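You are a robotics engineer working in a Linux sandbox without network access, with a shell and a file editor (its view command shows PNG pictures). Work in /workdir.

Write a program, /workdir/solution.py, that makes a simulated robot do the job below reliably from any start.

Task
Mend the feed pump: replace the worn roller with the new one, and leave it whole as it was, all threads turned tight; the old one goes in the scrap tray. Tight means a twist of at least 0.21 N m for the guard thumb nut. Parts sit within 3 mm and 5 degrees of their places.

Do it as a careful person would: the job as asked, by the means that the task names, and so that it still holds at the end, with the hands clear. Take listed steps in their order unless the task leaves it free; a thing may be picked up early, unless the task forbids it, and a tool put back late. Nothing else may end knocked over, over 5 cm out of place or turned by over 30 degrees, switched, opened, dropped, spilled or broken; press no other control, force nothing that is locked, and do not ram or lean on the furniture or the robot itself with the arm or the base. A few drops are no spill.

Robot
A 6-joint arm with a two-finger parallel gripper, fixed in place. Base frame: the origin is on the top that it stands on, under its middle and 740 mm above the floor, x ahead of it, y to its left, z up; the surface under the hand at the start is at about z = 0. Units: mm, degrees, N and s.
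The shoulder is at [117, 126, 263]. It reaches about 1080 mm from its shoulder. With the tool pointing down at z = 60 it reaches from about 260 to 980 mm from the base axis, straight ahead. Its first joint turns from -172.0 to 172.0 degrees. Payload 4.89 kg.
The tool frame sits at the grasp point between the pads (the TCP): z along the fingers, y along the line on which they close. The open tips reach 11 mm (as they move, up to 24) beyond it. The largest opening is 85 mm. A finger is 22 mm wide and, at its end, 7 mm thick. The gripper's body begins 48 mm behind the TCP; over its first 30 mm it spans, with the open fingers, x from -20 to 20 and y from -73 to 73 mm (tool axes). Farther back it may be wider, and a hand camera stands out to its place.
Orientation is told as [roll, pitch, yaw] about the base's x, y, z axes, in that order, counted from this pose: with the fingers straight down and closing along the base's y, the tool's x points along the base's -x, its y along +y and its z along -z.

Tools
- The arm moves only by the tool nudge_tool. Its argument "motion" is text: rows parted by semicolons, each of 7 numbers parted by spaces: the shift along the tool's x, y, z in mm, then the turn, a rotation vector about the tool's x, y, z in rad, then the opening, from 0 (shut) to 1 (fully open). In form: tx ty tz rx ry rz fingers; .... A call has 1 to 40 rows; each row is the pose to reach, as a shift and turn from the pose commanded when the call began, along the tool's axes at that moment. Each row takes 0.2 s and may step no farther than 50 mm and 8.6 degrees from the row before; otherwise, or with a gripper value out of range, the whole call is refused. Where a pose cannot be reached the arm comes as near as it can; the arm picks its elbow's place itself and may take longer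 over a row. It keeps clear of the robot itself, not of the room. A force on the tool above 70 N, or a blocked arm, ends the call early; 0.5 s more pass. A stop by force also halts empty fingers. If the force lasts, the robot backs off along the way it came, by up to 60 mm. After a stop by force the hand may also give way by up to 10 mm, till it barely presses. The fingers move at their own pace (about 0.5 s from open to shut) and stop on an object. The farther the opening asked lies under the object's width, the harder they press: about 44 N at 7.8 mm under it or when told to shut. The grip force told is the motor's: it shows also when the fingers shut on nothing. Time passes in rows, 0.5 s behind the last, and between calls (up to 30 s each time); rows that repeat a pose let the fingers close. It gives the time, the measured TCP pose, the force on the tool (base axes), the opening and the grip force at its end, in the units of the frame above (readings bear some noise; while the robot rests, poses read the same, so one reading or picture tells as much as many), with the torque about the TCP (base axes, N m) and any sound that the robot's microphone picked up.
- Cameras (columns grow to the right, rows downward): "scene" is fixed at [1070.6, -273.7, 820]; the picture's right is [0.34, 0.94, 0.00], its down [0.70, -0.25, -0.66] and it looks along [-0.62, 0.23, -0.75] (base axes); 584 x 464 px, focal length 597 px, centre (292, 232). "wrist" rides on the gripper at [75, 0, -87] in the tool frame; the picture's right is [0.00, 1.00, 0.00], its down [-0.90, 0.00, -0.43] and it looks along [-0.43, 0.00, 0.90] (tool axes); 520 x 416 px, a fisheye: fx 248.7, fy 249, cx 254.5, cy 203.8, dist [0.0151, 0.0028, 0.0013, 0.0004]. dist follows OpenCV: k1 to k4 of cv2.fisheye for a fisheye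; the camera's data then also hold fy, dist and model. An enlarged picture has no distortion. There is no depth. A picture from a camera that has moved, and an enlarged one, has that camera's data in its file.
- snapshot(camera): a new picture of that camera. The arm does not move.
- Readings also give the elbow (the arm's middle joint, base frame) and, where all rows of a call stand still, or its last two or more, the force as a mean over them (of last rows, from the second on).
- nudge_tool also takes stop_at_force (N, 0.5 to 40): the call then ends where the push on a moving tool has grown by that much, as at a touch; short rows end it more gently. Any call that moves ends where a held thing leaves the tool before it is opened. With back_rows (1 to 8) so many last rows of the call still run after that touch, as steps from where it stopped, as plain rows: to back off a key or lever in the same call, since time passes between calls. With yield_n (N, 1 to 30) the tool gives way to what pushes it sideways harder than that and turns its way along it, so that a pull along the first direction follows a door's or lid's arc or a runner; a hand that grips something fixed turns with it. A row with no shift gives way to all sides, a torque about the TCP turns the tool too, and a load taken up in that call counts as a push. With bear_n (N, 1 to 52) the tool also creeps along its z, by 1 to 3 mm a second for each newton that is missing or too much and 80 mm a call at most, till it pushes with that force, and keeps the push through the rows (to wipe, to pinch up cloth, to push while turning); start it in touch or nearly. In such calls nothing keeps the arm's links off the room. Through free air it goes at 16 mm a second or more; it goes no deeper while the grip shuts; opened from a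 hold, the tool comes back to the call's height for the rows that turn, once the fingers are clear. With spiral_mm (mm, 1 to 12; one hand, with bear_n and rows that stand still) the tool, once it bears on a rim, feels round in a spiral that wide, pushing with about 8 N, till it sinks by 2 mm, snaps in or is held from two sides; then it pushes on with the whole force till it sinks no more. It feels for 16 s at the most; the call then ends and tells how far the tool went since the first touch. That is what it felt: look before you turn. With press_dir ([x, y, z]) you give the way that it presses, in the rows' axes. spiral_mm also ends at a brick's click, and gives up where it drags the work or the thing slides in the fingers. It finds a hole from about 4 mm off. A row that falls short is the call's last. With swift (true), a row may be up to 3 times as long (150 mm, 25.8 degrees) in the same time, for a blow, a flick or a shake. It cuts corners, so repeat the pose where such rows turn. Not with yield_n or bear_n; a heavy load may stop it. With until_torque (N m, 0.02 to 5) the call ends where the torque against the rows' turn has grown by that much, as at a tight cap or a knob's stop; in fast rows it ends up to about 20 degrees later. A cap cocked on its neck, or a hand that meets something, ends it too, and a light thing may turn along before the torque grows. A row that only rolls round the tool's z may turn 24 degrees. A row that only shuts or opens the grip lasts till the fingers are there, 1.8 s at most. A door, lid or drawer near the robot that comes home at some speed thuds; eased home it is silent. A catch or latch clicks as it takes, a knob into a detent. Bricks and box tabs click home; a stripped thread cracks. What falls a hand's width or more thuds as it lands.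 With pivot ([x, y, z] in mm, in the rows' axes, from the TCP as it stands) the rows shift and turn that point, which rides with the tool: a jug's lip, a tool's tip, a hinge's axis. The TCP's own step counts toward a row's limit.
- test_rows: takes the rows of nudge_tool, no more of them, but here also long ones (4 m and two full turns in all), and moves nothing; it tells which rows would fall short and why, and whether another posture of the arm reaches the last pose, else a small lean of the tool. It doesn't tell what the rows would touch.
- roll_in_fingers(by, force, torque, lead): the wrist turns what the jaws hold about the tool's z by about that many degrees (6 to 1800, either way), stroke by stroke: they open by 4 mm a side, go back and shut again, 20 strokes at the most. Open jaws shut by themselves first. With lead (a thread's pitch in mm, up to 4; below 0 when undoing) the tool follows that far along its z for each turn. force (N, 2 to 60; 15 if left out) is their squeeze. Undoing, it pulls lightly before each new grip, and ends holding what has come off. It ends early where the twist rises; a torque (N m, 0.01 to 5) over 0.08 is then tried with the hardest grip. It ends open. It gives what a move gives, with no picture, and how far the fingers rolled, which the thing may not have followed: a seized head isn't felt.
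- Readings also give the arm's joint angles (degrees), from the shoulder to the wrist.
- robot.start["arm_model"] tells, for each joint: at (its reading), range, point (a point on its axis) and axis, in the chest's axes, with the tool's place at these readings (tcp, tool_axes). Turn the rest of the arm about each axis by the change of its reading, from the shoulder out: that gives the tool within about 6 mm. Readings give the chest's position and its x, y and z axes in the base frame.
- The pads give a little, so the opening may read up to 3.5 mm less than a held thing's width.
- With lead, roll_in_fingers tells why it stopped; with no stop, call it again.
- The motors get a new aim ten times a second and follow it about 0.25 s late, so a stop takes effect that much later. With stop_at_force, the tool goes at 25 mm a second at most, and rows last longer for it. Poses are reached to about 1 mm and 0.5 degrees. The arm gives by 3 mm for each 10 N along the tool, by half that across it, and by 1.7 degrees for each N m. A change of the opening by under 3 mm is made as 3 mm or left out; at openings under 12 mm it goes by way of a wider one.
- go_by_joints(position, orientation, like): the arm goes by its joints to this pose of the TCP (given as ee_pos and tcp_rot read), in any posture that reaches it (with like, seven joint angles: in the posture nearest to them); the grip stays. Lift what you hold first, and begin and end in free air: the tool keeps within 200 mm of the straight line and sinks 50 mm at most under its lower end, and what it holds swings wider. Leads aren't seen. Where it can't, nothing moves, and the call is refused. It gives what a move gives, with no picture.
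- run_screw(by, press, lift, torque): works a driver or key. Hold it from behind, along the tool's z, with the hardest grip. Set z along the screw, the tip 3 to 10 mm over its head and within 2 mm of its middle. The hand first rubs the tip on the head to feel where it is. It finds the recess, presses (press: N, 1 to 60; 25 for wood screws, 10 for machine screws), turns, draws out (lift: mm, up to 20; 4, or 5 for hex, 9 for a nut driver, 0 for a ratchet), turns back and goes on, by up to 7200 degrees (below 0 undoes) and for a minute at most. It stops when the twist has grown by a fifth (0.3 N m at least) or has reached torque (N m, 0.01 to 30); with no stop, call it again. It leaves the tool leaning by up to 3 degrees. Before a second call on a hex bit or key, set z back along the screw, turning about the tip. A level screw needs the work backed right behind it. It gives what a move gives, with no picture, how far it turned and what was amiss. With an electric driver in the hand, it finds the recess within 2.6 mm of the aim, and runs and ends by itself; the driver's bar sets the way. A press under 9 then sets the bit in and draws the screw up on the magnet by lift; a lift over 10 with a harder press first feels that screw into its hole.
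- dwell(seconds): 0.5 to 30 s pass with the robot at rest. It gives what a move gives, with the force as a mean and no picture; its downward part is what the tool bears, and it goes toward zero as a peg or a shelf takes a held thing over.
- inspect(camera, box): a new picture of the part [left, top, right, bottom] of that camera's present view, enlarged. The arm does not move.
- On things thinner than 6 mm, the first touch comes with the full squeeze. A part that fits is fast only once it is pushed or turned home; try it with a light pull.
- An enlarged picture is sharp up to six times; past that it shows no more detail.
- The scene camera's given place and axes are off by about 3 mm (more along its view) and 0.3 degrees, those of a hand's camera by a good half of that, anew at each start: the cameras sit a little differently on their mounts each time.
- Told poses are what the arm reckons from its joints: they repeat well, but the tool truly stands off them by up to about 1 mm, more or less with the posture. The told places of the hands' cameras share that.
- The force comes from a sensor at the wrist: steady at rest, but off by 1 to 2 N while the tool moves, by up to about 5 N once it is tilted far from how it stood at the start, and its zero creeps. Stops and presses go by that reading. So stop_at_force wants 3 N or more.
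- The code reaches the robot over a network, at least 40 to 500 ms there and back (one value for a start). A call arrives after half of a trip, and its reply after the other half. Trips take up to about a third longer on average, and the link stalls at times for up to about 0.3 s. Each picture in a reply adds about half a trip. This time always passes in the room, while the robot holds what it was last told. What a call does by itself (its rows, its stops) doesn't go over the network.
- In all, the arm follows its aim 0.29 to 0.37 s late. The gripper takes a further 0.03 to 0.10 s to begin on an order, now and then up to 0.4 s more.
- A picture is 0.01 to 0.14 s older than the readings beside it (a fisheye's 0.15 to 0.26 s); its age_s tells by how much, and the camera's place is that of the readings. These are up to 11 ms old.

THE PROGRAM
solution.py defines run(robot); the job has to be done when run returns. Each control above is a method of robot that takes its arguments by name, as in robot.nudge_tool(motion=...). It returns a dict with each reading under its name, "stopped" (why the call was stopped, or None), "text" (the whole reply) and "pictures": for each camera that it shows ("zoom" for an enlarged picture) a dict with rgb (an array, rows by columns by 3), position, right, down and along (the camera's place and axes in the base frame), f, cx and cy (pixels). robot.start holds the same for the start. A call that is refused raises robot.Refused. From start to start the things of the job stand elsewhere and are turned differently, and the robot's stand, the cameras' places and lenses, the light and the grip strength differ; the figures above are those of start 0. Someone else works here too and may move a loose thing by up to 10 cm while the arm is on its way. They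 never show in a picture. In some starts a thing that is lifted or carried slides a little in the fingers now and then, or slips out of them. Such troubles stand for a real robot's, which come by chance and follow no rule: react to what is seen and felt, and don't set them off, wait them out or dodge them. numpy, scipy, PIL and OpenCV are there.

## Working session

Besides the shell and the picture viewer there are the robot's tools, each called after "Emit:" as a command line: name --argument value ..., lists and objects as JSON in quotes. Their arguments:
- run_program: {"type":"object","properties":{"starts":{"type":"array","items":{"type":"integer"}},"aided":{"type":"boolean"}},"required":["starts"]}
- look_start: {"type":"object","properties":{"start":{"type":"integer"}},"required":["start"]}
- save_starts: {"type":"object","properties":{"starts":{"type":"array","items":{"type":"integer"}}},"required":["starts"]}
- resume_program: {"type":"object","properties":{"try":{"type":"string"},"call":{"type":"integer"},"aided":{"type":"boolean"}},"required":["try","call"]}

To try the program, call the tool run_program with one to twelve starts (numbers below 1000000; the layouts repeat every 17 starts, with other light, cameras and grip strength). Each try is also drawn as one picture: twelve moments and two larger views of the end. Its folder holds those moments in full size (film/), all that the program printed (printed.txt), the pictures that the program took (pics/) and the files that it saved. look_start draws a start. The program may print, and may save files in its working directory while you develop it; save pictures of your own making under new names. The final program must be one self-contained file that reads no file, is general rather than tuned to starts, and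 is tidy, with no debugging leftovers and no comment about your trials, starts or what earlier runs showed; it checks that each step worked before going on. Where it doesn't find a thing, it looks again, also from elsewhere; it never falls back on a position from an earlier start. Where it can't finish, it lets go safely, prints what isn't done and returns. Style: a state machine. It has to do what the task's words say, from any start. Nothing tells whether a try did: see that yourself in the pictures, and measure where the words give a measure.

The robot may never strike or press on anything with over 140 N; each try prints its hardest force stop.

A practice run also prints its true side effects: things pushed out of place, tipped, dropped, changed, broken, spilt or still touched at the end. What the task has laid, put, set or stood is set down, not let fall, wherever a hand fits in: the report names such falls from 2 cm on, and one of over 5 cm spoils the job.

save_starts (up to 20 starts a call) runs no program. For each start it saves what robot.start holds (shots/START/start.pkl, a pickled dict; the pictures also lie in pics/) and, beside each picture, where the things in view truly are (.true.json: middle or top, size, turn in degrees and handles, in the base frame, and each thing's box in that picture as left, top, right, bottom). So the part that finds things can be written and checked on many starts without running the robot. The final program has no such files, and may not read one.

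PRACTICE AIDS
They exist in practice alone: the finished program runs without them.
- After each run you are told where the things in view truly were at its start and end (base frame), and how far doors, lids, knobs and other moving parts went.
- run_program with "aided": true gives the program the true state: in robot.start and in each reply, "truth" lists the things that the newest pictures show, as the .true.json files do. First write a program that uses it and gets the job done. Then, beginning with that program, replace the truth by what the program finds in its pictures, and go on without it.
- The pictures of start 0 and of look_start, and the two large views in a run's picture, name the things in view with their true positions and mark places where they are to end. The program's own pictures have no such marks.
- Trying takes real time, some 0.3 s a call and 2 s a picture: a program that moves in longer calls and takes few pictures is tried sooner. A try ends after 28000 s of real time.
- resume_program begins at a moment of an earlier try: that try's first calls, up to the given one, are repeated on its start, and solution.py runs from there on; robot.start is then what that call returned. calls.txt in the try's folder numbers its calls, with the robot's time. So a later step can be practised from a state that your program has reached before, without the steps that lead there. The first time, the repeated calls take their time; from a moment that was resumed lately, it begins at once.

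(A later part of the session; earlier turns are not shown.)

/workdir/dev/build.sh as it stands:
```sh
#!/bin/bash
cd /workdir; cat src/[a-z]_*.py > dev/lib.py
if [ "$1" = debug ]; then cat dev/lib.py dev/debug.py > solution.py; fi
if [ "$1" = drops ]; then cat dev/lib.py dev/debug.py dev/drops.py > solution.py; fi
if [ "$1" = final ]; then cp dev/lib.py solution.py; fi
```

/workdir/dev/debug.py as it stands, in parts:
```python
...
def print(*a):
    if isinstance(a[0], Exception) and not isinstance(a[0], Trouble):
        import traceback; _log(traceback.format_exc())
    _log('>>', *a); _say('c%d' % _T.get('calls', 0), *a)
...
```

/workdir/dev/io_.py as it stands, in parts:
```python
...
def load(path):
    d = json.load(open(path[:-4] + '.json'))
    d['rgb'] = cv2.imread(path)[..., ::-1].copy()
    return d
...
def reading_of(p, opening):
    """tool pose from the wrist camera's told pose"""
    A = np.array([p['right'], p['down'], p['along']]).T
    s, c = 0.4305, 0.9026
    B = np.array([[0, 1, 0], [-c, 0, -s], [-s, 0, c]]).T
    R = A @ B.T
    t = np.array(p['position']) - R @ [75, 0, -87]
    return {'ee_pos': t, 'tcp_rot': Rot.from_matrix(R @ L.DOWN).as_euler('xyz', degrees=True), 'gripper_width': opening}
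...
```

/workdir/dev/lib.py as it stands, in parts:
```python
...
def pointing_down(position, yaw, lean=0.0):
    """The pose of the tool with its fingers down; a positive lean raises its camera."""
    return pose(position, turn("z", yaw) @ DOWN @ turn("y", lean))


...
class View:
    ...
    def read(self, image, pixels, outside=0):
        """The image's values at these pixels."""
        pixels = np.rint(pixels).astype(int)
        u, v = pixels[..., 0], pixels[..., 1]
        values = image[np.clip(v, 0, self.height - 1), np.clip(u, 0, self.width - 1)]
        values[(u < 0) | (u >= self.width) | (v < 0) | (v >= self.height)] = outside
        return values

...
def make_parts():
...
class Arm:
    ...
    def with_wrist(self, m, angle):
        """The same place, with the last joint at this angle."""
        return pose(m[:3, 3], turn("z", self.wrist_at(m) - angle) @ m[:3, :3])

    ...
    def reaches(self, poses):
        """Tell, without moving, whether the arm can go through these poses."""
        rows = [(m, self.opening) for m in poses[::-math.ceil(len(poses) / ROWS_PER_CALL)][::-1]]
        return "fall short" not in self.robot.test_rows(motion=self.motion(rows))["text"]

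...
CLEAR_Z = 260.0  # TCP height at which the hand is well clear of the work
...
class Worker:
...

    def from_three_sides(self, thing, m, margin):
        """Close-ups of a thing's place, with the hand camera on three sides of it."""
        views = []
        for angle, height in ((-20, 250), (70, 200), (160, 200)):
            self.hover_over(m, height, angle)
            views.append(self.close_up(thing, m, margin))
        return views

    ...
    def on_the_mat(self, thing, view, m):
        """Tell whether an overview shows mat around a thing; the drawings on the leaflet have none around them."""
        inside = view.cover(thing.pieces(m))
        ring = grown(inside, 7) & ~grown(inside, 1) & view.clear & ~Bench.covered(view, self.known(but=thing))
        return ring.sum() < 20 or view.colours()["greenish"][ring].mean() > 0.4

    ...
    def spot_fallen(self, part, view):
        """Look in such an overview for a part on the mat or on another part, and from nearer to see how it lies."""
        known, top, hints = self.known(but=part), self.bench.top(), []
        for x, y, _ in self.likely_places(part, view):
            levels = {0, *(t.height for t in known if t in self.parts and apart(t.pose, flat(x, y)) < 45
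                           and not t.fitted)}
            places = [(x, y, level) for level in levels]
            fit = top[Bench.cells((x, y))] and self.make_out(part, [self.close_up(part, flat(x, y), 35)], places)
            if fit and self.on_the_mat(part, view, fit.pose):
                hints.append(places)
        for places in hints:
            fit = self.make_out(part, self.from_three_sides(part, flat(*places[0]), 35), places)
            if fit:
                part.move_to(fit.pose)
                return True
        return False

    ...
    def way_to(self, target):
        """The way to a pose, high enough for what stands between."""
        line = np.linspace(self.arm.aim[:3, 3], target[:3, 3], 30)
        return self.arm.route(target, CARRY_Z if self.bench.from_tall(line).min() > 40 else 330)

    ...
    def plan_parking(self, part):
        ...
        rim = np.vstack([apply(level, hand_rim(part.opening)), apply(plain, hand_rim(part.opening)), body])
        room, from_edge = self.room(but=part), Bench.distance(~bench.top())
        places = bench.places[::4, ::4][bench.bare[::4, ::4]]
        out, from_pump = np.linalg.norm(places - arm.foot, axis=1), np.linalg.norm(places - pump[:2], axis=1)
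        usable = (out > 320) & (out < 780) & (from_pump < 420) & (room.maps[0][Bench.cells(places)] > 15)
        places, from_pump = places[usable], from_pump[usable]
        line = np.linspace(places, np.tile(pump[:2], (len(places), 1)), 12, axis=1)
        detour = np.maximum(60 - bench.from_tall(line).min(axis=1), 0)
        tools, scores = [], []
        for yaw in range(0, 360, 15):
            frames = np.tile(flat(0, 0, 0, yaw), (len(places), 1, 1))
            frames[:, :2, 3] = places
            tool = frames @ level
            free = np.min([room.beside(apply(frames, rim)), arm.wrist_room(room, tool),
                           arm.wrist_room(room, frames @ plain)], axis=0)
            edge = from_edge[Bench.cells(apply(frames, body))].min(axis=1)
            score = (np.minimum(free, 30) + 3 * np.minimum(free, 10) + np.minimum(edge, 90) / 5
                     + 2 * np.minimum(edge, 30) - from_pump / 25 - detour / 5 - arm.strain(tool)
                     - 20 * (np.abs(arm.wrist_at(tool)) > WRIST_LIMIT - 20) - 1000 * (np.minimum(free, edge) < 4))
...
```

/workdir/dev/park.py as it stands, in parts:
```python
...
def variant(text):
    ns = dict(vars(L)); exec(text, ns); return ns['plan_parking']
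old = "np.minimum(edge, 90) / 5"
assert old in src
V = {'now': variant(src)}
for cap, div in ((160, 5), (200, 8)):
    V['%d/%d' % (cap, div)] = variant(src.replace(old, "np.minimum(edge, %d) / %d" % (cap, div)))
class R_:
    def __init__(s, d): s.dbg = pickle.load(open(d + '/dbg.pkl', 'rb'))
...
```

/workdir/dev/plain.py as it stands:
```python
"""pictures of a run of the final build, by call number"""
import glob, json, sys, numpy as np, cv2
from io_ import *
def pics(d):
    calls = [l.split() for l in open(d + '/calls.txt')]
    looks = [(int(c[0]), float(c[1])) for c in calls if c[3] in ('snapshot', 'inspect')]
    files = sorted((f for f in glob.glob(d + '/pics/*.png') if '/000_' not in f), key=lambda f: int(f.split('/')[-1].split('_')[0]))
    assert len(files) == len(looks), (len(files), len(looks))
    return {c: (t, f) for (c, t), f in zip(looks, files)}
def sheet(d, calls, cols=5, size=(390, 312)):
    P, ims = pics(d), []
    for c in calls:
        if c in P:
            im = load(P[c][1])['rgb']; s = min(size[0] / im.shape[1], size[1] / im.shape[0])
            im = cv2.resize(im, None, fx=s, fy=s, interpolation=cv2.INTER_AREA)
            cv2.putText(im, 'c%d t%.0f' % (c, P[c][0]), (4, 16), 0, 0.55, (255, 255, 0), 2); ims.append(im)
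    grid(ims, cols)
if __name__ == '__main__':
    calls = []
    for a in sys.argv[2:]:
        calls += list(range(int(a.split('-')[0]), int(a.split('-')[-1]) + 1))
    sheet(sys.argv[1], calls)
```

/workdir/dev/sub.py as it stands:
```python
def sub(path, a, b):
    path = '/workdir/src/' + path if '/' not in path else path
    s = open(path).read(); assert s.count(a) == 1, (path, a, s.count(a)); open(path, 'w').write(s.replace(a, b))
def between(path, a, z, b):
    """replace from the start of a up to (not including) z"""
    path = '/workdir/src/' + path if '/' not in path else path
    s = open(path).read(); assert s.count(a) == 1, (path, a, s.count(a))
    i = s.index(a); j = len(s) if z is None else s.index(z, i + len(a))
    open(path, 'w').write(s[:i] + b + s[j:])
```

```bash
cd /workdir/dev; PYTHONPATH=.:$PYTHONPATH python3 - <<'E'
from sub import *
sub('f_worker.py', '''        tools, scores = [], []
        for yaw in range(0, 360, 15):
            frames = np.tile''', '''        margin = 90 if part.period else 160  # from the bench's edge; a round part can roll
        tools, scores = [], []
        for yaw in range(0, 360, 15):
            frames = np.tile''')
sub('f_worker.py', 'np.minimum(edge, 90) / 5', 'np.minimum(edge, margin) / 5')
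sub('f_worker.py', '''            if fit and self.on_the_mat(part, view, fit.pose):
                hints.append(places)''', '''            if fit and self.on_the_mat(part, view, fit.pose) and self.can_hover_over(fit.pose):
                hints.append(places)''')
sub('f_worker.py', '''    def from_three_sides(self, thing, m, margin):''', '''    def can_hover_over(self, m):
        return self.arm.reaches(self.way_to(self.arm.with_wrist(pointing_down((*m[:2, 3], CLEAR_Z), 0), 0)))

    def from_three_sides(self, thing, m, margin):''')
E
cd /workdir; dev/build.sh final; python3 dev/lint.py; awk 'length>120' solution.py; diff keep/v024.py solution.py; cp solution.py keep/v025.py; rm -rf keep/src025; cp -r src keep/src025; md5sum solution.py
cd dev; python3 - <<'E'
import lib as L
n,g,s,w,nw=L.make_parts(); print([(p.name,p.period) for p in (*n,g,s,w,nw)])
t=open('park.py').read()
a=t.index('old = '); b=t.index('class R_')
t=t[:a]+"V = {'now': variant(src)}\n"+t[b:]
exec(t)
E
```

```text
1115a1116,1118
>     def can_hover_over(self, m):
>         return self.arm.reaches(self.way_to(self.arm.with_wrist(pointing_down((*m[:2, 3], CLEAR_Z), 0), 0)))
> 
1229c1232
<             if fit and self.on_the_mat(part, view, fit.pose):
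---
>             if fit and self.on_the_mat(part, view, fit.pose) and self.can_hover_over(fit.pose):
1383a1387
>         margin = 90 if part.period else 160  # from the bench's edge; a round part can roll
1392c1396
<             score = (np.minimum(free, 30) + 3 * np.minimum(free, 10) + np.minimum(edge, 90) / 5
---
>             score = (np.minimum(free, 30) + 3 * np.minimum(free, 10) + np.minimum(edge, margin) / 5
acdc4cd5355673592f1d6a2a117b2835  solution.py
[('thumb nut 1', 0), ('thumb nut 2', 0), ('guard', 180), ('spider', 120), ('worn roller', 0), ('new roller', 0)]
layout 0
  now    e171 f 34 w135 t241 p175 | e171 f 32 w166 t267 p293 | e 87 f 51 w196 t316 p185 | e108 f 33 w 72 t250 p156
layout 1
  now    e359 f 31 w 38 t 88 p165 | e174 f 30 w 51 t266 p160 | e292 f 46 w 89 t151 p203 | e149 f 30 w231 t304 p149
layout 2
  now    e186 f 32 w 37 t153 p146 | e222 f 31 w 49 t139 p178 | e150 f 38 w 59 t186 p216 | e222 f 30 w 55 t160 p247
layout 3
  now    e183 f 30 w127 t261 p184 | e303 f 29 w 30 t149 p222 | e123 f 52 w229 t355 p309 | e296 f 30 w 36 t 86 p139
layout 4
  now    e309 f 30 w 35 t 85 p161 | e213 f 31 w 57 t122 p179 | e255 f 38 w 64 t114 p344 | e297 f 24 w 26 t 78 p139
layout 5
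  now    e255 f 30 w 90 t187 p161 | e342 f 31 w 34 t117 p158 | e159 f 34 w162 t285 p172 | e270 f 32 w 99 t192 p146
layout 6
  now    e245 f 32 w 84 t241 p161 | e327 f 32 w 42 t 92 p168 | e119 f 35 w254 t312 p155 | e321 f 34 w113 t170 p176
layout 7
  now    e315 f 33 w 38 t123 p124 | e255 f 35 w 92 t193 p151 | e120 f 67 w180 t272 p184 | e123 f 35 w191 t325 p183
layout 8
  now    e204 f 30 w150 t243 p161 | e324 f 30 w 32 t 91 p158 | e288 f 41 w 88 t168 p206 | e132 f 30 w183 t306 p151
layout 9
  now    e261 f 31 w 42 t153 p176 | e297 f 34 w 37 t141 p257 | e261 f 51 w108 t229 p358 | e120 f 30 w 54 t206 p156
layout 10
  now    e189 f 31 w 76 t184 p165 | e313 f 31 w 31 t171 p251 | e335 f 39 w 87 t236 p330 | e113 f 32 w139 t260 p174
layout 11
  now    e228 f 34 w 95 t156 p158 | e312 f 32 w 44 t133 p158 | e108 f 46 w239 t352 p225 | e120 f 33 w155 t268 p130
layout 12
  now    e297 f 30 w 37 t143 p181 | e198 f 30 w 55 t140 p202 | e114 f 48 w103 t222 p210 | e117 f 33 w184 t308 p170
layout 13
  now    e177 f 30 w113 t231 p161 | e330 f 32 w 36 t110 p181 | e258 f 41 w107 t191 p191 | e309 f 34 w 33 t116 p129
layout 14
  now    e291 f 33 w 71 t133 p178 | e303 f 33 w 59 t117 p237 | e240 f 45 w103 t173 p339 | e280 f 31 w 43 t 93 p154
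layout 15
  now    e249 f 30 w 91 t207 p159 | e321 f 34 w 30 t132 p163 | e318 f 30 w 37 t117 p185 | e177 f 31 w154 t280 p168
layout 16
  now    e177 f 31 w132 t247 p182 | e309 f 40 w 34 t117 p184 | e117 f 29 w 54 t262 p148 | e117 f 32 w169 t287 p174
```

Emit:
run_program --starts '[3107,3108,3109,3110,3111,3112,3113,3114,3115,3116,3117,3118]'

```text
start 3107: the program ran to its end; ended at 565 s after 321 calls; force stops 0; side effects: none; picture: runs/047_start3107/film.png
truly, at the start (base frame, mm): feed pump drive middle [552.0, -83.0, 69.0], turned 11.0 degrees; roller middle [548.0, -63.0, 73.0], turned 11.0 degrees; roller middle [536.0, -97.0, 73.0], turned 11.0 degrees; roller middle [320.0, 70.0, 13.0], turned -166.0 degrees; rotor spider middle [551.0, -78.0, 97.0], turned 11.0 degrees; rotor guard middle [552.0, -83.0, 125.0], turned 11.0 degrees; guard thumb nut middle [487.0, -96.0, 128.0], turned 11.0 degrees; guard thumb nut middle [616.0, -71.0, 128.0], turned 11.0 degrees; worn roller middle [571.0, -90.0, 73.0], turned 11.0 degrees; scrap tray inside top [747.0, -180.0, 4.0], turned 3.0 degrees; scrap tray middle [747.0, -180.0, 15.0], turned 3.0 degrees
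truly, at the end (base frame, mm): feed pump drive middle [551.0, -83.0, 69.0], turned 11.0 degrees; roller middle [547.0, -63.0, 73.0], turned 11.0 degrees; roller middle [535.0, -97.0, 73.0], turned 11.0 degrees; roller middle [571.0, -90.0, 73.0], turned -152.0 degrees; rotor spider middle [551.0, -78.0, 97.0], turned 11.0 degrees; rotor guard middle [552.0, -84.0, 124.0], turned 11.0 degrees; guard thumb nut middle [487.0, -95.0, 128.0], turned 153.0 degrees; guard thumb nut middle [616.0, -71.0, 128.0], turned -14.0 degrees; worn roller middle [747.0, -180.0, 17.0], turned -3.0 degrees; scrap tray inside top [747.0, -180.0, 4.0], turned 3.0 degrees; scrap tray middle [747.0, -180.0, 15.0], turned 3.0 degrees
the thumb nut 1 is tight: 0.44 N m
the thumb nut 2 is tight: 0.40 N m
The pump is mended.

start 3108: the program ran to its end; ended at 500 s after 269 calls; force stops 0; side effects: none; picture: runs/047_start3108/film.png
truly, at the start (base frame, mm): feed pump drive middle [437.0, -54.0, 69.0], turned -6.0 degrees; roller middle [439.0, -33.0, 73.0], turned -6.0 degrees; roller middle [418.0, -62.0, 73.0], turned -6.0 degrees; roller middle [470.0, 68.0, 13.0], turned 108.0 degrees; rotor spider middle [438.0, -49.0, 97.0], turned -6.0 degrees; rotor guard middle [437.0, -54.0, 125.0], turned -6.0 degrees; guard thumb nut middle [371.0, -47.0, 128.0], turned -6.0 degrees; guard thumb nut middle [503.0, -60.0, 128.0], turned -6.0 degrees; worn roller middle [454.0, -66.0, 73.0], turned -6.0 degrees; scrap tray inside top [676.0, -106.0, 4.0], turned -37.0 degrees
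truly, at the end (base frame, mm): feed pump drive middle [437.0, -54.0, 69.0], turned -6.0 degrees; roller middle [439.0, -33.0, 73.0], turned -6.0 degrees; roller middle [418.0, -62.0, 73.0], turned -6.0 degrees; roller middle [454.0, -66.0, 73.0], turned -4.0 degrees; rotor spider middle [438.0, -48.0, 97.0], turned -6.0 degrees; rotor guard middle [437.0, -54.0, 124.0], turned -6.0 degrees; guard thumb nut middle [371.0, -47.0, 128.0], turned -152.0 degrees; guard thumb nut middle [502.0, -60.0, 128.0], turned -18.0 degrees; worn roller middle [678.0, -106.0, 17.0], turned 7.0 degrees; scrap tray inside top [676.0, -106.0, 4.0], turned -37.0 degrees; scrap tray middle [676.0, -106.0, 15.0], turned -37.0 degrees; feed pump leaflet middle [539.0, 251.0, 133.0], turned -5.0 degrees
the thumb nut 1 is tight: 0.45 N m
the thumb nut 2 is tight: 0.40 N m
The pump is mended.

start 3109: the program ran to its end; ended at 658 s after 313 calls; force stops 0; side effects: none; picture: runs/047_start3109/film.png
truly, at the start (base frame, mm): feed pump drive middle [544.0, -217.0, 69.0], turned -14.0 degrees; roller middle [549.0, -196.0, 73.0], turned -14.0 degrees; roller middle [524.0, -222.0, 73.0], turned -14.0 degrees; roller middle [336.0, -363.0, 13.0], turned -148.0 degrees; rotor spider middle [545.0, -212.0, 97.0], turned -14.0 degrees; rotor guard middle [544.0, -217.0, 125.0], turned -14.0 degrees; guard thumb nut middle [480.0, -200.0, 128.0], turned -14.0 degrees; guard thumb nut middle [608.0, -233.0, 128.0], turned -14.0 degrees; worn roller middle [559.0, -231.0, 73.0], turned -14.0 degrees; scrap tray inside top [792.0, -256.0, 4.0], turned 4.0 degrees; feed pump leaflet middle [570.0, 114.0, 133.0], turned -4.0 degrees; scrap tray middle [792.0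, -256.0, 15.0], turned 4.0 degrees
truly, at the end (base frame, mm): feed pump drive middle [544.0, -217.0, 69.0], turned -14.0 degrees; roller middle [549.0, -196.0, 73.0], turned -14.0 degrees; roller middle [523.0, -222.0, 73.0], turned -14.0 degrees; roller middle [558.0, -231.0, 73.0], turned -116.0 degrees; rotor spider middle [545.0, -212.0, 97.0], turned -15.0 degrees; rotor guard middle [544.0, -217.0, 124.0], turned -14.0 degrees; guard thumb nut middle [480.0, -200.0, 128.0], turned 174.0 degrees; guard thumb nut middle [608.0, -233.0, 128.0], turned -174.0 degrees; worn roller middle [792.0, -256.0, 17.0], turned -11.0 degrees; scrap tray inside top [792.0, -256.0, 4.0], turned 4.0 degrees; scrap tray middle [792.0, -256.0, 15.0], turned 4.0 degrees
the spider is not where it was
the thumb nut 1 is tight: 0.44 N m
the thumb nut 2 has left the fingers
the thumb nut 2 is tight: 0.47 N m
The pump is mended.

start 3110: the program ran to its end; ended at 574 s after 379 calls; force stops 14, the hardest at 95 N; side effects: none; picture: runs/047_start3110/film.png
truly, at the start (base frame, mm): feed pump drive middle [442.0, 1.0, 69.0], turned -14.0 degrees; roller middle [447.0, 22.0, 73.0], turned -14.0 degrees; roller middle [422.0, -5.0, 73.0], turned -14.0 degrees; roller middle [267.0, -139.0, 13.0], turned 140.0 degrees; rotor spider middle [443.0, 6.0, 97.0], turned -14.0 degrees; rotor guard middle [442.0, 1.0, 125.0], turned -14.0 degrees; guard thumb nut middle [378.0, 17.0, 128.0], turned -14.0 degrees; guard thumb nut middle [506.0, -14.0, 128.0], turned -14.0 degrees; worn roller middle [457.0, -13.0, 73.0], turned -14.0 degrees; scrap tray inside top [731.0, -31.0, 4.0], turned 21.0 degrees; feed pump leaflet middle [601.0, 258.0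, 133.0], turned 11.0 degrees
truly, at the end (base frame, mm): feed pump drive middle [442.0, 1.0, 69.0], turned -14.0 degrees; roller middle [447.0, 22.0, 73.0], turned -14.0 degrees; roller middle [422.0, -4.0, 73.0], turned -14.0 degrees; roller middle [279.0, 426.0, 9.0], turned -152.0 degrees; rotor spider middle [568.0, -144.0, 11.0], turned 15.0 degrees; rotor guard middle [438.0, -149.0, 13.0], turned 0.0 degrees; guard thumb nut middle [628.0, 31.0, 8.0], turned 70.0 degrees; guard thumb nut middle [606.0, -90.0, 8.0], turned 46.0 degrees; worn roller middle [732.0, -32.0, 17.0], turned -17.0 degrees; scrap tray inside top [731.0, -31.0, 4.0], turned 21.0 degrees; pipette tips box middle [-48.0, 373.0, 35.0], turned -11.0 degrees; feed pump leaflet middle [601.0, 258.0, 133.0], turned 11.0 degrees
oller is not where it was
the arm did not get there (stopped in row 6: the force on the tool passed its limit at 90 N (the readings are from after the stop); the commanded pose is now the measured one)
the new roller is not where it was
the arm did not get there (stopped in row 6: the force on the tool passed its limit at 84 N (the readings are from after the stop); the commanded pose is now the measured one)
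the new roller is not where it was
the arm did not get there (stopped in row 5: the force on the tool passed its limit at 73 N (the readings are from after the stop); the commanded pose is now the measured one)
the new roller is not where it was
the arm did not get there (stopped in row 6: the force on the tool passed its limit at 78 N (the readings are from after the stop); the commanded pose is now the measured one)
the new roller is not where it was
the arm did not get there (stopped in row 5: the force on the tool passed its limit at 71 N (the readings are from after the stop); the commanded pose is now the measured one)
the new roller is not where it was
the arm did not get there (stopped in row 6: the force on the tool passed its limit at 73 N (the readings are from after the stop); the commanded pose is now the measured one)
the new roller is not where it was
the arm did not get there (stopped in row 6: the force on the tool passed its limit at 95 N (the readings are from after the stop); the commanded pose is now the measured one)
the new roller is not where it was
the arm did not get there (stopped in row 6: the force on the tool passed its limit at 83 N (the readings are from after the stop); the commanded pose is now the measured one)
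the new roller is not where it was
the arm did not get there (stopped in row 5: the force on the tool passed its limit at 79 N (the readings are from after the stop); the commanded pose is now the measured one)
the new roller is not where it was
the arm did not get there (stopped in row 6: the force on the tool passed its limit at 76 N (the readings are from after the stop); the commanded pose is now the measured one)
the new roller is not where it was
the arm did not get there (stopped in row 5: the force on the tool passed its limit at 70 N (the readings are from after the stop); the commanded pose is now the measured one)
NOT DONE: the new roller is not fitted
NOT DONE: the spider is not fitted
NOT DONE: the guard is not fitted
NOT DONE: the thumb nut 1 is not fitted
NOT DONE: the thumb nut 2 is not fitted

start 3111: the program ran to its end; ended at 525 s after 317 calls; force stops 0; side effects: none; picture: runs/047_start3111/film.png
truly, at the start (base frame, mm): feed pump drive middle [472.0, -46.0, 69.0], turned 53.0 degrees; roller middle [455.0, -33.0, 73.0], turned 53.0 degrees; roller middle [469.0, -66.0, 73.0], turned 53.0 degrees; roller middle [219.0, -200.0, 13.0], turned 17.0 degrees; rotor spider middle [467.0, -42.0, 97.0], turned 53.0 degrees; rotor guard middle [472.0, -46.0, 125.0], turned 53.0 degrees; guard thumb nut middle [432.0, -98.0, 128.0], turned 53.0 degrees; guard thumb nut middle [512.0, 7.0, 128.0], turned 53.0 degrees; worn roller middle [491.0, -38.0, 73.0], turned 53.0 degrees; scrap tray inside top [721.0, 2.0, 4.0], turned -151.0 degrees; feed pump leaflet middle [558.0, 235.0, 133.0], turned 13.0 degrees; scrap tray middle [721.0, 2.0, 15.0], turned -151.0 degrees
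truly, at the end (base frame, mm): feed pump drive middle [471.0, -45.0, 69.0], turned 52.0 degrees; roller middle [454.0, -33.0, 73.0], turned 53.0 degrees; roller middle [468.0, -66.0, 73.0], turned 53.0 degrees; roller middle [491.0, -38.0, 73.0], turned 52.0 degrees; rotor spider middle [467.0, -42.0, 97.0], turned 52.0 degrees; rotor guard middle [472.0, -45.0, 124.0], turned 52.0 degrees; guard thumb nut middle [431.0, -98.0, 128.0], turned 134.0 degrees; guard thumb nut middle [511.0, 7.0, 128.0], turned -10.0 degrees; worn roller middle [721.0, 2.0, 17.0], turned 59.0 degrees; scrap tray inside top [721.0, 2.0, 4.0], turned -151.0 degrees; scrap tray middle [721.0, 2.0, 15.0], turned -151.0 degrees; feed pump leaflet middle [558.0, 235.0, 133.0], turned 13.0 degrees
the thumb nut 1 is tight: 0.43 N m
the thumb nut 2 is tight: 0.42 N m
The pump is mended.

start 3112: the program ran to its end; ended at 522 s after 261 calls; force stops 0; side effects: none; picture: runs/047_start3112/film.png
truly, at the start (base frame, mm): feed pump drive middle [499.0, -277.0, 69.0], turned -7.0 degrees; roller middle [501.0, -257.0, 73.0], turned -7.0 degrees; roller middle [480.0, -286.0, 73.0], turned -7.0 degrees; roller middle [387.0, -437.0, 13.0], turned 141.0 degrees; rotor spider middle [500.0, -272.0, 97.0], turned -7.0 degrees; rotor guard middle [499.0, -277.0, 125.0], turned -7.0 degrees; guard thumb nut middle [433.0, -269.0, 128.0], turned -7.0 degrees; guard thumb nut middle [564.0, -286.0, 128.0], turned -7.0 degrees; worn roller middle [516.0, -290.0, 73.0], turned -7.0 degrees; scrap tray inside top [652.0, -436.0, 4.0], turned -21.0 degrees; feed pump leaflet middle [653.0, -34.0, 133.0], turned -43.0 degrees
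truly, at the end (base frame, mm): feed pump drive middle [499.0, -277.0, 69.0], turned -7.0 degrees; roller middle [501.0, -256.0, 73.0], turned -7.0 degrees; roller middle [479.0, -285.0, 73.0], turned -7.0 degrees; roller middle [516.0, -290.0, 73.0], turned 164.0 degrees; rotor spider middle [500.0, -272.0, 97.0], turned -7.0 degrees; rotor guard middle [499.0, -278.0, 124.0], turned -7.0 degrees; guard thumb nut middle [433.0, -269.0, 128.0], turned 85.0 degrees; guard thumb nut middle [564.0, -285.0, 128.0], turned -49.0 degrees; worn roller middle [653.0, -437.0, 17.0], turned -6.0 degrees; scrap tray inside top [652.0, -436.0, 4.0], turned -21.0 degrees; scrap tray middle [652.0, -436.0, 15.0], turned -21.0 degrees; feed pump leaflet middle [653.0, -34.0, 133.0], turned -43.0 degrees
the thumb nut 1 is tight: 0.40 N m
the thumb nut 2 is tight: 0.44 N m
The pump is mended.

start 3113: the program ran to its end; ended at 672 s after 386 calls; force stops 0; side effects: none; picture: runs/047_start3113/film.png
truly, at the start (base frame, mm): feed pump drive middle [570.0, -153.0, 69.0], turned 50.0 degrees; roller middle [567.0, -173.0, 73.0], turned 50.0 degrees; roller middle [326.0, -37.0, 13.0], turned 36.0 degrees; rotor spider middle [566.0, -149.0, 97.0], turned 50.0 degrees; rotor guard middle [570.0, -153.0, 125.0], turned 50.0 degrees; guard thumb nut middle [528.0, -203.0, 128.0], turned 50.0 degrees; guard thumb nut middle [612.0, -102.0, 128.0], turned 50.0 degrees; worn roller middle [590.0, -145.0, 73.0], turned 50.0 degrees; scrap tray inside top [793.0, -205.0, 4.0], turned -7.0 degrees
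truly, at the end (base frame, mm): feed pump drive middle [569.0, -152.0, 69.0], turned 50.0 degrees; roller middle [566.0, -173.0, 73.0], turned 50.0 degrees; roller middle [589.0, -145.0, 73.0], turned 140.0 degrees; rotor spider middle [566.0, -149.0, 97.0], turned 51.0 degrees; rotor guard middle [570.0, -153.0, 124.0], turned 51.0 degrees; guard thumb nut middle [527.0, -203.0, 128.0], turned 178.0 degrees; guard thumb nut middle [611.0, -101.0, 128.0], turned 148.0 degrees; worn roller middle [794.0, -205.0, 17.0], turned 45.0 degrees; scrap tray inside top [793.0, -205.0, 4.0], turned -7.0 degrees; scrap tray middle [793.0, -205.0, 15.0], turned -7.0 degrees
the thumb nut 1 is tight: 0.40 N m
the thumb nut 2 is tight: 0.41 N m
The pump is mended.

start 3114: the program ran to its end; ended at 538 s after 302 calls; force stops 0; side effects: none; picture: runs/047_start3114/film.png
truly, at the start (base frame, mm): feed pump drive middle [410.0, -203.0, 69.0], turned -4.0 degrees; roller middle [411.0, -182.0, 73.0], turned -4.0 degrees; roller middle [391.0, -212.0, 73.0], turned -4.0 degrees; roller middle [548.0, -118.0, 13.0], turned 121.0 degrees; rotor spider middle [410.0, -197.0, 97.0], turned -4.0 degrees; rotor guard middle [410.0, -203.0, 125.0], turned -4.0 degrees; guard thumb nut middle [344.0, -198.0, 128.0], turned -4.0 degrees; guard thumb nut middle [476.0, -207.0, 128.0], turned -4.0 degrees; worn roller middle [427.0, -214.0, 73.0], turned -4.0 degrees; scrap tray inside top [754.0, -127.0, 4.0], turned -18.0 degrees; feed pump leaflet middle [565.0, 177.0, 133.0], turned 21.0 degrees
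truly, at the end (base frame, mm): feed pump drive middle [410.0, -202.0, 69.0], turned -4.0 degrees; roller middle [411.0, -182.0, 73.0], turned -4.0 degrees; roller middle [391.0, -212.0, 73.0], turned -4.0 degrees; roller middle [427.0, -214.0, 73.0], turned 82.0 degrees; rotor spider middle [410.0, -197.0, 97.0], turned -4.0 degrees; rotor guard middle [409.0, -203.0, 124.0], turned -4.0 degrees; guard thumb nut middle [344.0, -198.0, 128.0], turned -156.0 degrees; guard thumb nut middle [475.0, -207.0, 128.0], turned -54.0 degrees; worn roller middle [754.0, -128.0, 17.0], turned 23.0 degrees; scrap tray inside top [754.0, -127.0, 4.0], turned -18.0 degrees; scrap tray middle [754.0, -127.0, 15.0], turned -18.0 degrees; feed pump leaflet middle [565.0, 177.0, 133.0], turned 21.0 degrees
the thumb nut 1 has left the fingers
the thumb nut 1 is tight: 0.40 N m
the thumb nut 2 is tight: 0.53 N m
The pump is mended.

start 3115: the program ran to its end; ended at 545 s after 317 calls; force stops 0; side effects: none; picture: runs/047_start3115/film.png
truly, at the start (base frame, mm): feed pump drive middle [472.0, -157.0, 69.0], turned 8.0 degrees; roller middle [469.0, -136.0, 73.0], turned 8.0 degrees; roller middle [456.0, -170.0, 73.0], turned 8.0 degrees; roller middle [273.0, -120.0, 13.0], turned -9.0 degrees; rotor spider middle [471.0, -152.0, 97.0], turned 8.0 degrees; rotor guard middle [472.0, -157.0, 125.0], turned 8.0 degrees; guard thumb nut middle [407.0, -166.0, 128.0], turned 8.0 degrees; guard thumb nut middle [538.0, -149.0, 128.0], turned 8.0 degrees; worn roller middle [492.0, -165.0, 73.0], turned 8.0 degrees; scrap tray inside top [735.0, -202.0, 4.0], turned -32.0 degrees
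truly, at the end (base frame, mm): feed pump drive middle [472.0, -157.0, 69.0], turned 7.0 degrees; roller middle [469.0, -136.0, 73.0], turned 7.0 degrees; roller middle [455.0, -169.0, 73.0], turned 7.0 degrees; roller middle [492.0, -165.0, 73.0], turned 13.0 degrees; rotor spider middle [471.0, -152.0, 97.0], turned 7.0 degrees; rotor guard middle [472.0, -157.0, 124.0], turned 7.0 degrees; guard thumb nut middle [406.0, -165.0, 128.0], turned 155.0 degrees; guard thumb nut middle [537.0, -148.0, 128.0], turned 33.0 degrees; worn roller middle [735.0, -203.0, 17.0], turned 1.0 degrees; scrap tray inside top [735.0, -202.0, 4.0], turned -32.0 degrees; scrap tray middle [735.0, -202.0, 15.0], turned -32.0 degrees; feed pump leaflet middle [667.0, 117.0, 133.0], turned -14.0 degrees
the thumb nut 1 is tight: 0.49 N m
the thumb nut 2 is tight: 0.46 N m
The pump is mended.

start 3116: the program ran to its end; ended at 743 s after 439 calls; force stops 0; side effects: none; picture: runs/047_start3116/film.png
truly, at the start (base frame, mm): feed pump drive middle [520.0, -151.0, 69.0], turned -48.0 degrees; roller middle [535.0, -137.0, 73.0], turned -48.0 degrees; roller middle [500.0, -144.0, 73.0], turned -48.0 degrees; roller middle [324.0, -273.0, 13.0], turned 86.0 degrees; rotor spider middle [524.0, -147.0, 97.0], turned -48.0 degrees; rotor guard middle [520.0, -151.0, 125.0], turned -48.0 degrees; guard thumb nut middle [475.0, -102.0, 128.0], turned -48.0 degrees; guard thumb nut middle [564.0, -200.0, 128.0], turned -48.0 degrees; worn roller middle [524.0, -171.0, 73.0], turned -48.0 degrees; scrap tray inside top [773.0, -50.0, 4.0], turned 19.0 degrees
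truly, at the end (base frame, mm): feed pump drive middle [520.0, -151.0, 69.0], turned -48.0 degrees; roller middle [535.0, -137.0, 73.0], turned -48.0 degrees; roller middle [500.0, -145.0, 73.0], turned -48.0 degrees; roller middle [524.0, -172.0, 73.0], turned 124.0 degrees; rotor spider middle [524.0, -148.0, 97.0], turned -48.0 degrees; rotor guard middle [520.0, -152.0, 124.0], turned -48.0 degrees; guard thumb nut middle [475.0, -102.0, 128.0], turned -175.0 degrees; guard thumb nut middle [564.0, -200.0, 128.0], turned 78.0 degrees; worn roller middle [774.0, -50.0, 17.0], turned -26.0 degrees; scrap tray inside top [773.0, -50.0, 4.0], turned 19.0 degrees; scrap tray middle [773.0, -50.0, 15.0], turned 19.0 degrees; feed pump leaflet middle [571.0, 193.0, 133.0], turned 4.0 degrees
the guard is not where it was
the thumb nut 1 is tight: 0.44 N m
the thumb nut 2 is tight: 0.40 N m
The pump is mended.

start 3117: the program ran to its end; ended at 609 s after 271 calls; force stops 0; side effects: none; picture: runs/047_start3117/film.png
truly, at the start (base frame, mm): feed pump drive middle [508.0, -342.0, 69.0], turned -31.0 degrees; roller middle [519.0, -324.0, 73.0], turned -31.0 degrees; roller middle [487.0, -342.0, 73.0], turned -31.0 degrees; roller middle [347.0, -367.0, 13.0], turned 90.0 degrees; rotor spider middle [511.0, -338.0, 97.0], turned -31.0 degrees; rotor guard middle [508.0, -342.0, 125.0], turned -31.0 degrees; guard thumb nut middle [452.0, -308.0, 128.0], turned -31.0 degrees; guard thumb nut middle [565.0, -377.0, 128.0], turned -31.0 degrees; worn roller middle [519.0, -361.0, 73.0], turned -31.0 degrees; scrap tray inside top [650.0, -536.0, 4.0], turned -75.0 degrees
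truly, at the end (base frame, mm): feed pump drive middle [508.0, -342.0, 69.0], turned -31.0 degrees; roller middle [519.0, -324.0, 73.0], turned -31.0 degrees; roller middle [487.0, -342.0, 73.0], turned -31.0 degrees; roller middle [519.0, -361.0, 73.0], turned 28.0 degrees; rotor spider middle [511.0, -338.0, 97.0], turned -31.0 degrees; rotor guard middle [508.0, -342.0, 124.0], turned -31.0 degrees; guard thumb nut middle [452.0, -308.0, 128.0], turned 65.0 degrees; guard thumb nut middle [565.0, -376.0, 128.0], turned -79.0 degrees; worn roller middle [649.0, -536.0, 17.0], turned -40.0 degrees; scrap tray inside top [650.0, -536.0, 4.0], turned -75.0 degrees; scrap tray middle [650.0, -536.0, 15.0], turned -75.0 degrees; feed pump leaflet middle [730.0, -177.0, 133.0], turned -60.0 degrees
the thumb nut 1 is tight: 0.47 N m
the thumb nut 2 is tight: 0.49 N m
The pump is mended.

start 3118: the program ran to its end; ended at 600 s after 267 calls; force stops 0; side effects: none; picture: runs/047_start3118/film.png
truly, at the start (base frame, mm): feed pump drive middle [588.0, -188.0, 69.0], turned 46.0 degrees; roller middle [583.0, -208.0, 73.0], turned 46.0 degrees; roller middle [314.0, -175.0, 13.0], turned 67.0 degrees; rotor spider middle [584.0, -184.0, 97.0], turned 46.0 degrees; rotor guard middle [588.0, -188.0, 125.0], turned 46.0 degrees; guard thumb nut middle [542.0, -235.0, 128.0], turned 46.0 degrees; guard thumb nut middle [634.0, -141.0, 128.0], turned 46.0 degrees; worn roller middle [608.0, -182.0, 73.0], turned 46.0 degrees; scrap tray inside top [847.0, -154.0, 4.0], turned 0.0 degrees
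truly, at the end (base frame, mm): feed pump drive middle [588.0, -188.0, 69.0], turned 46.0 degrees; roller middle [573.0, -173.0, 73.0], turned 46.0 degrees; roller middle [583.0, -208.0, 73.0], turned 46.0 degrees; roller middle [608.0, -182.0, 73.0], turned 98.0 degrees; rotor spider middle [584.0, -184.0, 97.0], turned 46.0 degrees; rotor guard middle [589.0, -188.0, 124.0], turned 46.0 degrees; guard thumb nut middle [542.0, -235.0, 128.0], turned -171.0 degrees; guard thumb nut middle [634.0, -140.0, 128.0], turned -52.0 degrees; worn roller middle [847.0, -155.0, 17.0], turned 55.0 degrees; scrap tray inside top [847.0, -154.0, 4.0], turned 0.0 degrees; scrap tray middle [847.0, -154.0, 15.0], turned 0.0 degrees; feed pump leaflet middle [594.0, 106.0, 133.0], turned -10.0 degrees
the thumb nut 1 is tight: 0.52 N m
the thumb nut 2 is tight: 0.43 N m
The pump is mended.
```

View /workdir/runs/047_start3110/film.png

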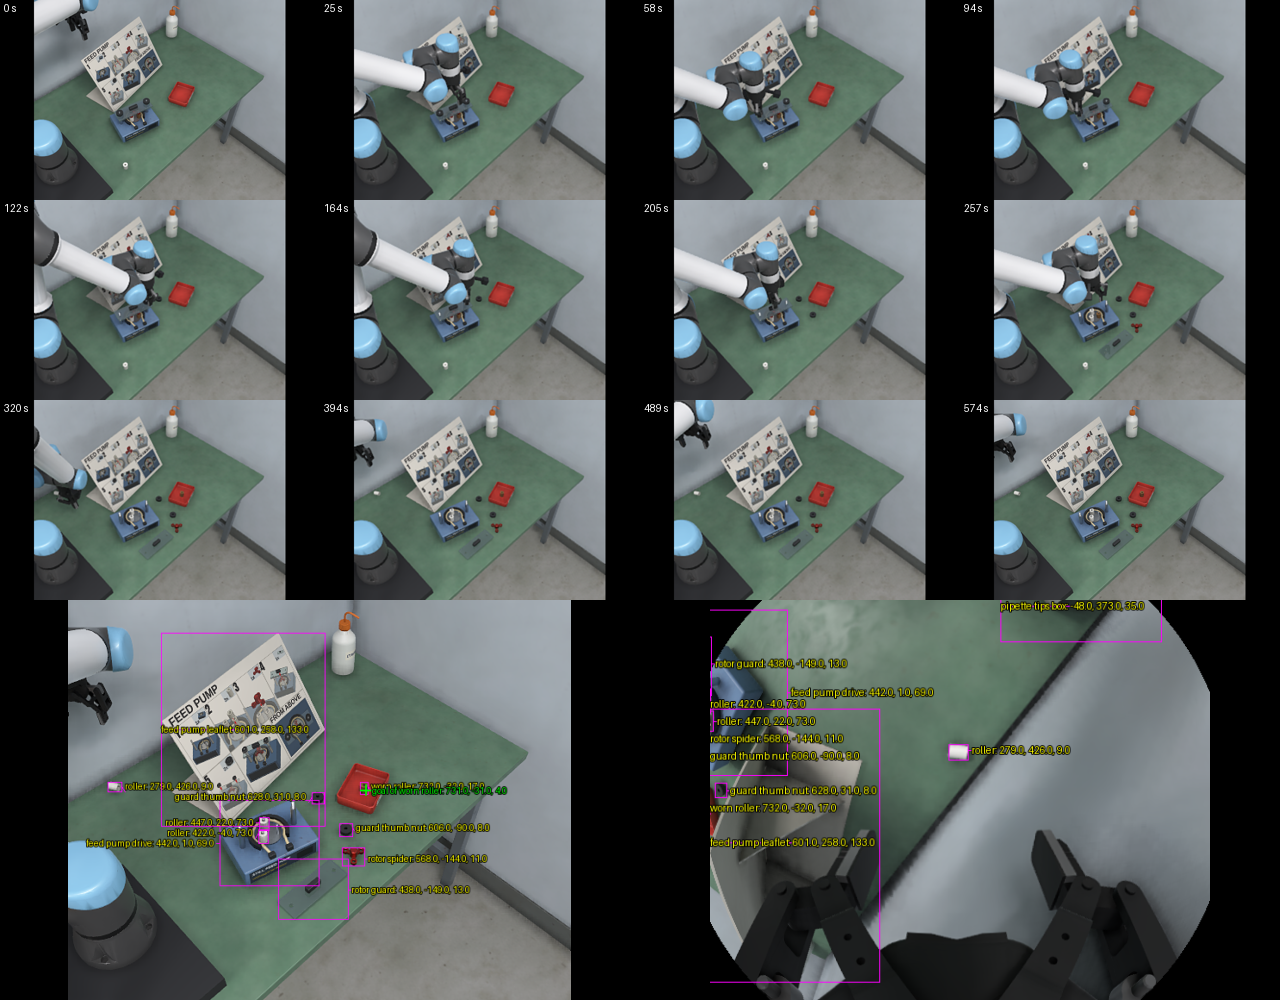

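```bash
cd /workdir; head -8 runs/047_start3110/printed.txt | cut -c1-200; cd dev; python3 - <<'E'
import plain, json, numpy as np
from io_ import *
d='../runs/047_start3110'
P=plain.pics(d)
last=None
for c,(t,f) in P.items():
    if 230<t<400:
        j=json.load(open(f[:-4]+'.json'))
        r=reading_of(j,85)
        p=np.round(r['ee_pos']).astype(int).tolist()
        if last is None or np.abs(np.subtract(p,last)).max()>2: print(c,t,p,np.round(r['tcp_rot']),f.split('/')[-1])
        last=p
E
```

```text
the new roller has left the fingers
the arm did not get there (stopped in row 6: the force on the tool passed its limit at 77 N (the readings are from after the stop); the commanded pose is now the measured one)
the new roller is not where it was
the arm did not get there (stopped in row 5: the force on the tool passed its limit at 75 N (the readings are from after the stop); the commanded pose is now the measured one)
the new roller is not where it was
the arm did not get there (stopped in row 5: the force on the tool passed its limit at 86 N (the readings are from after the stop); the commanded pose is now the measured one)
the new roller is not where it was
the arm did not get there (stopped in row 6: the force on the tool passed its limit at 90 N (the readings are from after the stop); the commanded pose is now the measured one)
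90 232.2 [443, 0, 137] [-0.  0. 16.] 116_zoom.png
97 243.3 [571, -151, 191] [ 0.  0. 45.] 124_wrist.png
99 245.8 [571, -150, 74] [ 0.  0. 45.] 126_zoom.png
105 257.0 [443, 0, 191] [ 0.  0. 45.] 133_zoom.png
109 261.3 [458, -14, 191] [ -0.  -0. -44.] 137_zoom.png
111 264.0 [458, -14, 115] [ -0.  -0. -44.] 139_zoom.png
118 275.4 [735, -33, 191] [ -0.   0. -39.] 147_zoom.png
120 277.8 [733, -34, 81] [ -0.   0. -39.] 149_zoom.png
152 300.5 [275, -150, 192] [ -0.  16. -60.] 182_wrist.png
155 303.9 [273, -151, 56] [ -0.  16. -60.] 186_zoom.png
161 316.9 [282, 237, 192] [ 0. 16. 90.] 192_wrist.png
168 327.9 [307, 293, 379] [-0.  0. 40.] 200_wrist.png
177 337.5 [279, 421, 249] [ 0.  0. 66.] 210_zoom.png
181 342.5 [280, 232, 194] [-1.  0. -0.] 214_wrist.png
185 347.6 [306, 294, 379] [-0.  0. 40.] 218_wrist.png
192 355.5 [279, 420, 248] [-0.  1. 66.] 226_zoom.png
196 360.6 [279, 232, 193] [-1.  0. -1.] 230_wrist.png
200 365.5 [306, 293, 380] [-0.  0. 39.] 234_wrist.png
208 374.1 [279, 422, 248] [-0.  0. 66.] 242_zoom.png
212 379.1 [286, 231, 197] [-2.  1.  3.] 247_wrist.png
216 383.4 [309, 294, 379] [-0.  0. 40.] 251_wrist.png
223 391.2 [279, 421, 248] [ 0.  0. 67.] 258_zoom.png
227 396.4 [282, 231, 194] [-1.  0. -0.] 263_wrist.png
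```

```bash
cd /workdir; sed -n 122,186p runs/047_start3110/calls.txt | awk '{printf "%s %s %s; ", $1,$2,$4}'; cd dev; python3 plain.py ../runs/047_start3110 152-185
```

```text
122 280.2 nudge_tool; 123 282.6 nudge_tool; 124 284.4 nudge_tool; 125 285.8 nudge_tool; 126 286.2 test_rows; 127 286.6 test_rows; 128 286.9 test_rows; 129 287.4 test_rows; 130 287.8 test_rows; 131 288.1 test_rows; 132 288.6 test_rows; 133 289.0 test_rows; 134 289.5 test_rows; 135 289.9 test_rows; 136 290.4 test_rows; 137 290.8 test_rows; 138 291.2 test_rows; 139 291.6 test_rows; 140 292.0 test_rows; 141 292.3 test_rows; 142 292.7 test_rows; 143 293.1 test_rows; 144 293.6 test_rows; 145 293.9 test_rows; 146 294.3 test_rows; 147 294.7 test_rows; 148 295.1 test_rows; 149 295.5 test_rows; 150 296.1 test_rows; 151 300.2 nudge_tool; 152 300.5 snapshot; 153 301.1 inspect; 154 303.5 nudge_tool; 155 303.9 inspect; 156 305.6 nudge_tool; 157 307.7 nudge_tool; 158 309.5 nudge_tool; 159 310.7 test_rows; 160 316.6 nudge_tool; 161 316.9 snapshot; 162 318.7 nudge_tool; 163 319.9 nudge_tool; 164 321.3 nudge_tool; 165 323.5 nudge_tool; 166 323.9 test_rows; 167 327.5 nudge_tool; 168 327.9 snapshot; 169 328.6 inspect; 170 329.8 test_rows; 171 330.1 inspect; 172 331.1 inspect; 173 332.1 inspect; 174 334.0 test_rows; 175 334.4 inspect; 176 337.1 nudge_tool; 177 337.5 inspect; 178 339.6 nudge_tool; 179 340.1 test_rows; 180 342.1 nudge_tool; 181 342.5 snapshot; 182 343.1 inspect; 183 343.7 test_rows; 184 347.1 nudge_tool; 185 347.6 snapshot; 186 348.3 inspect; 
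```

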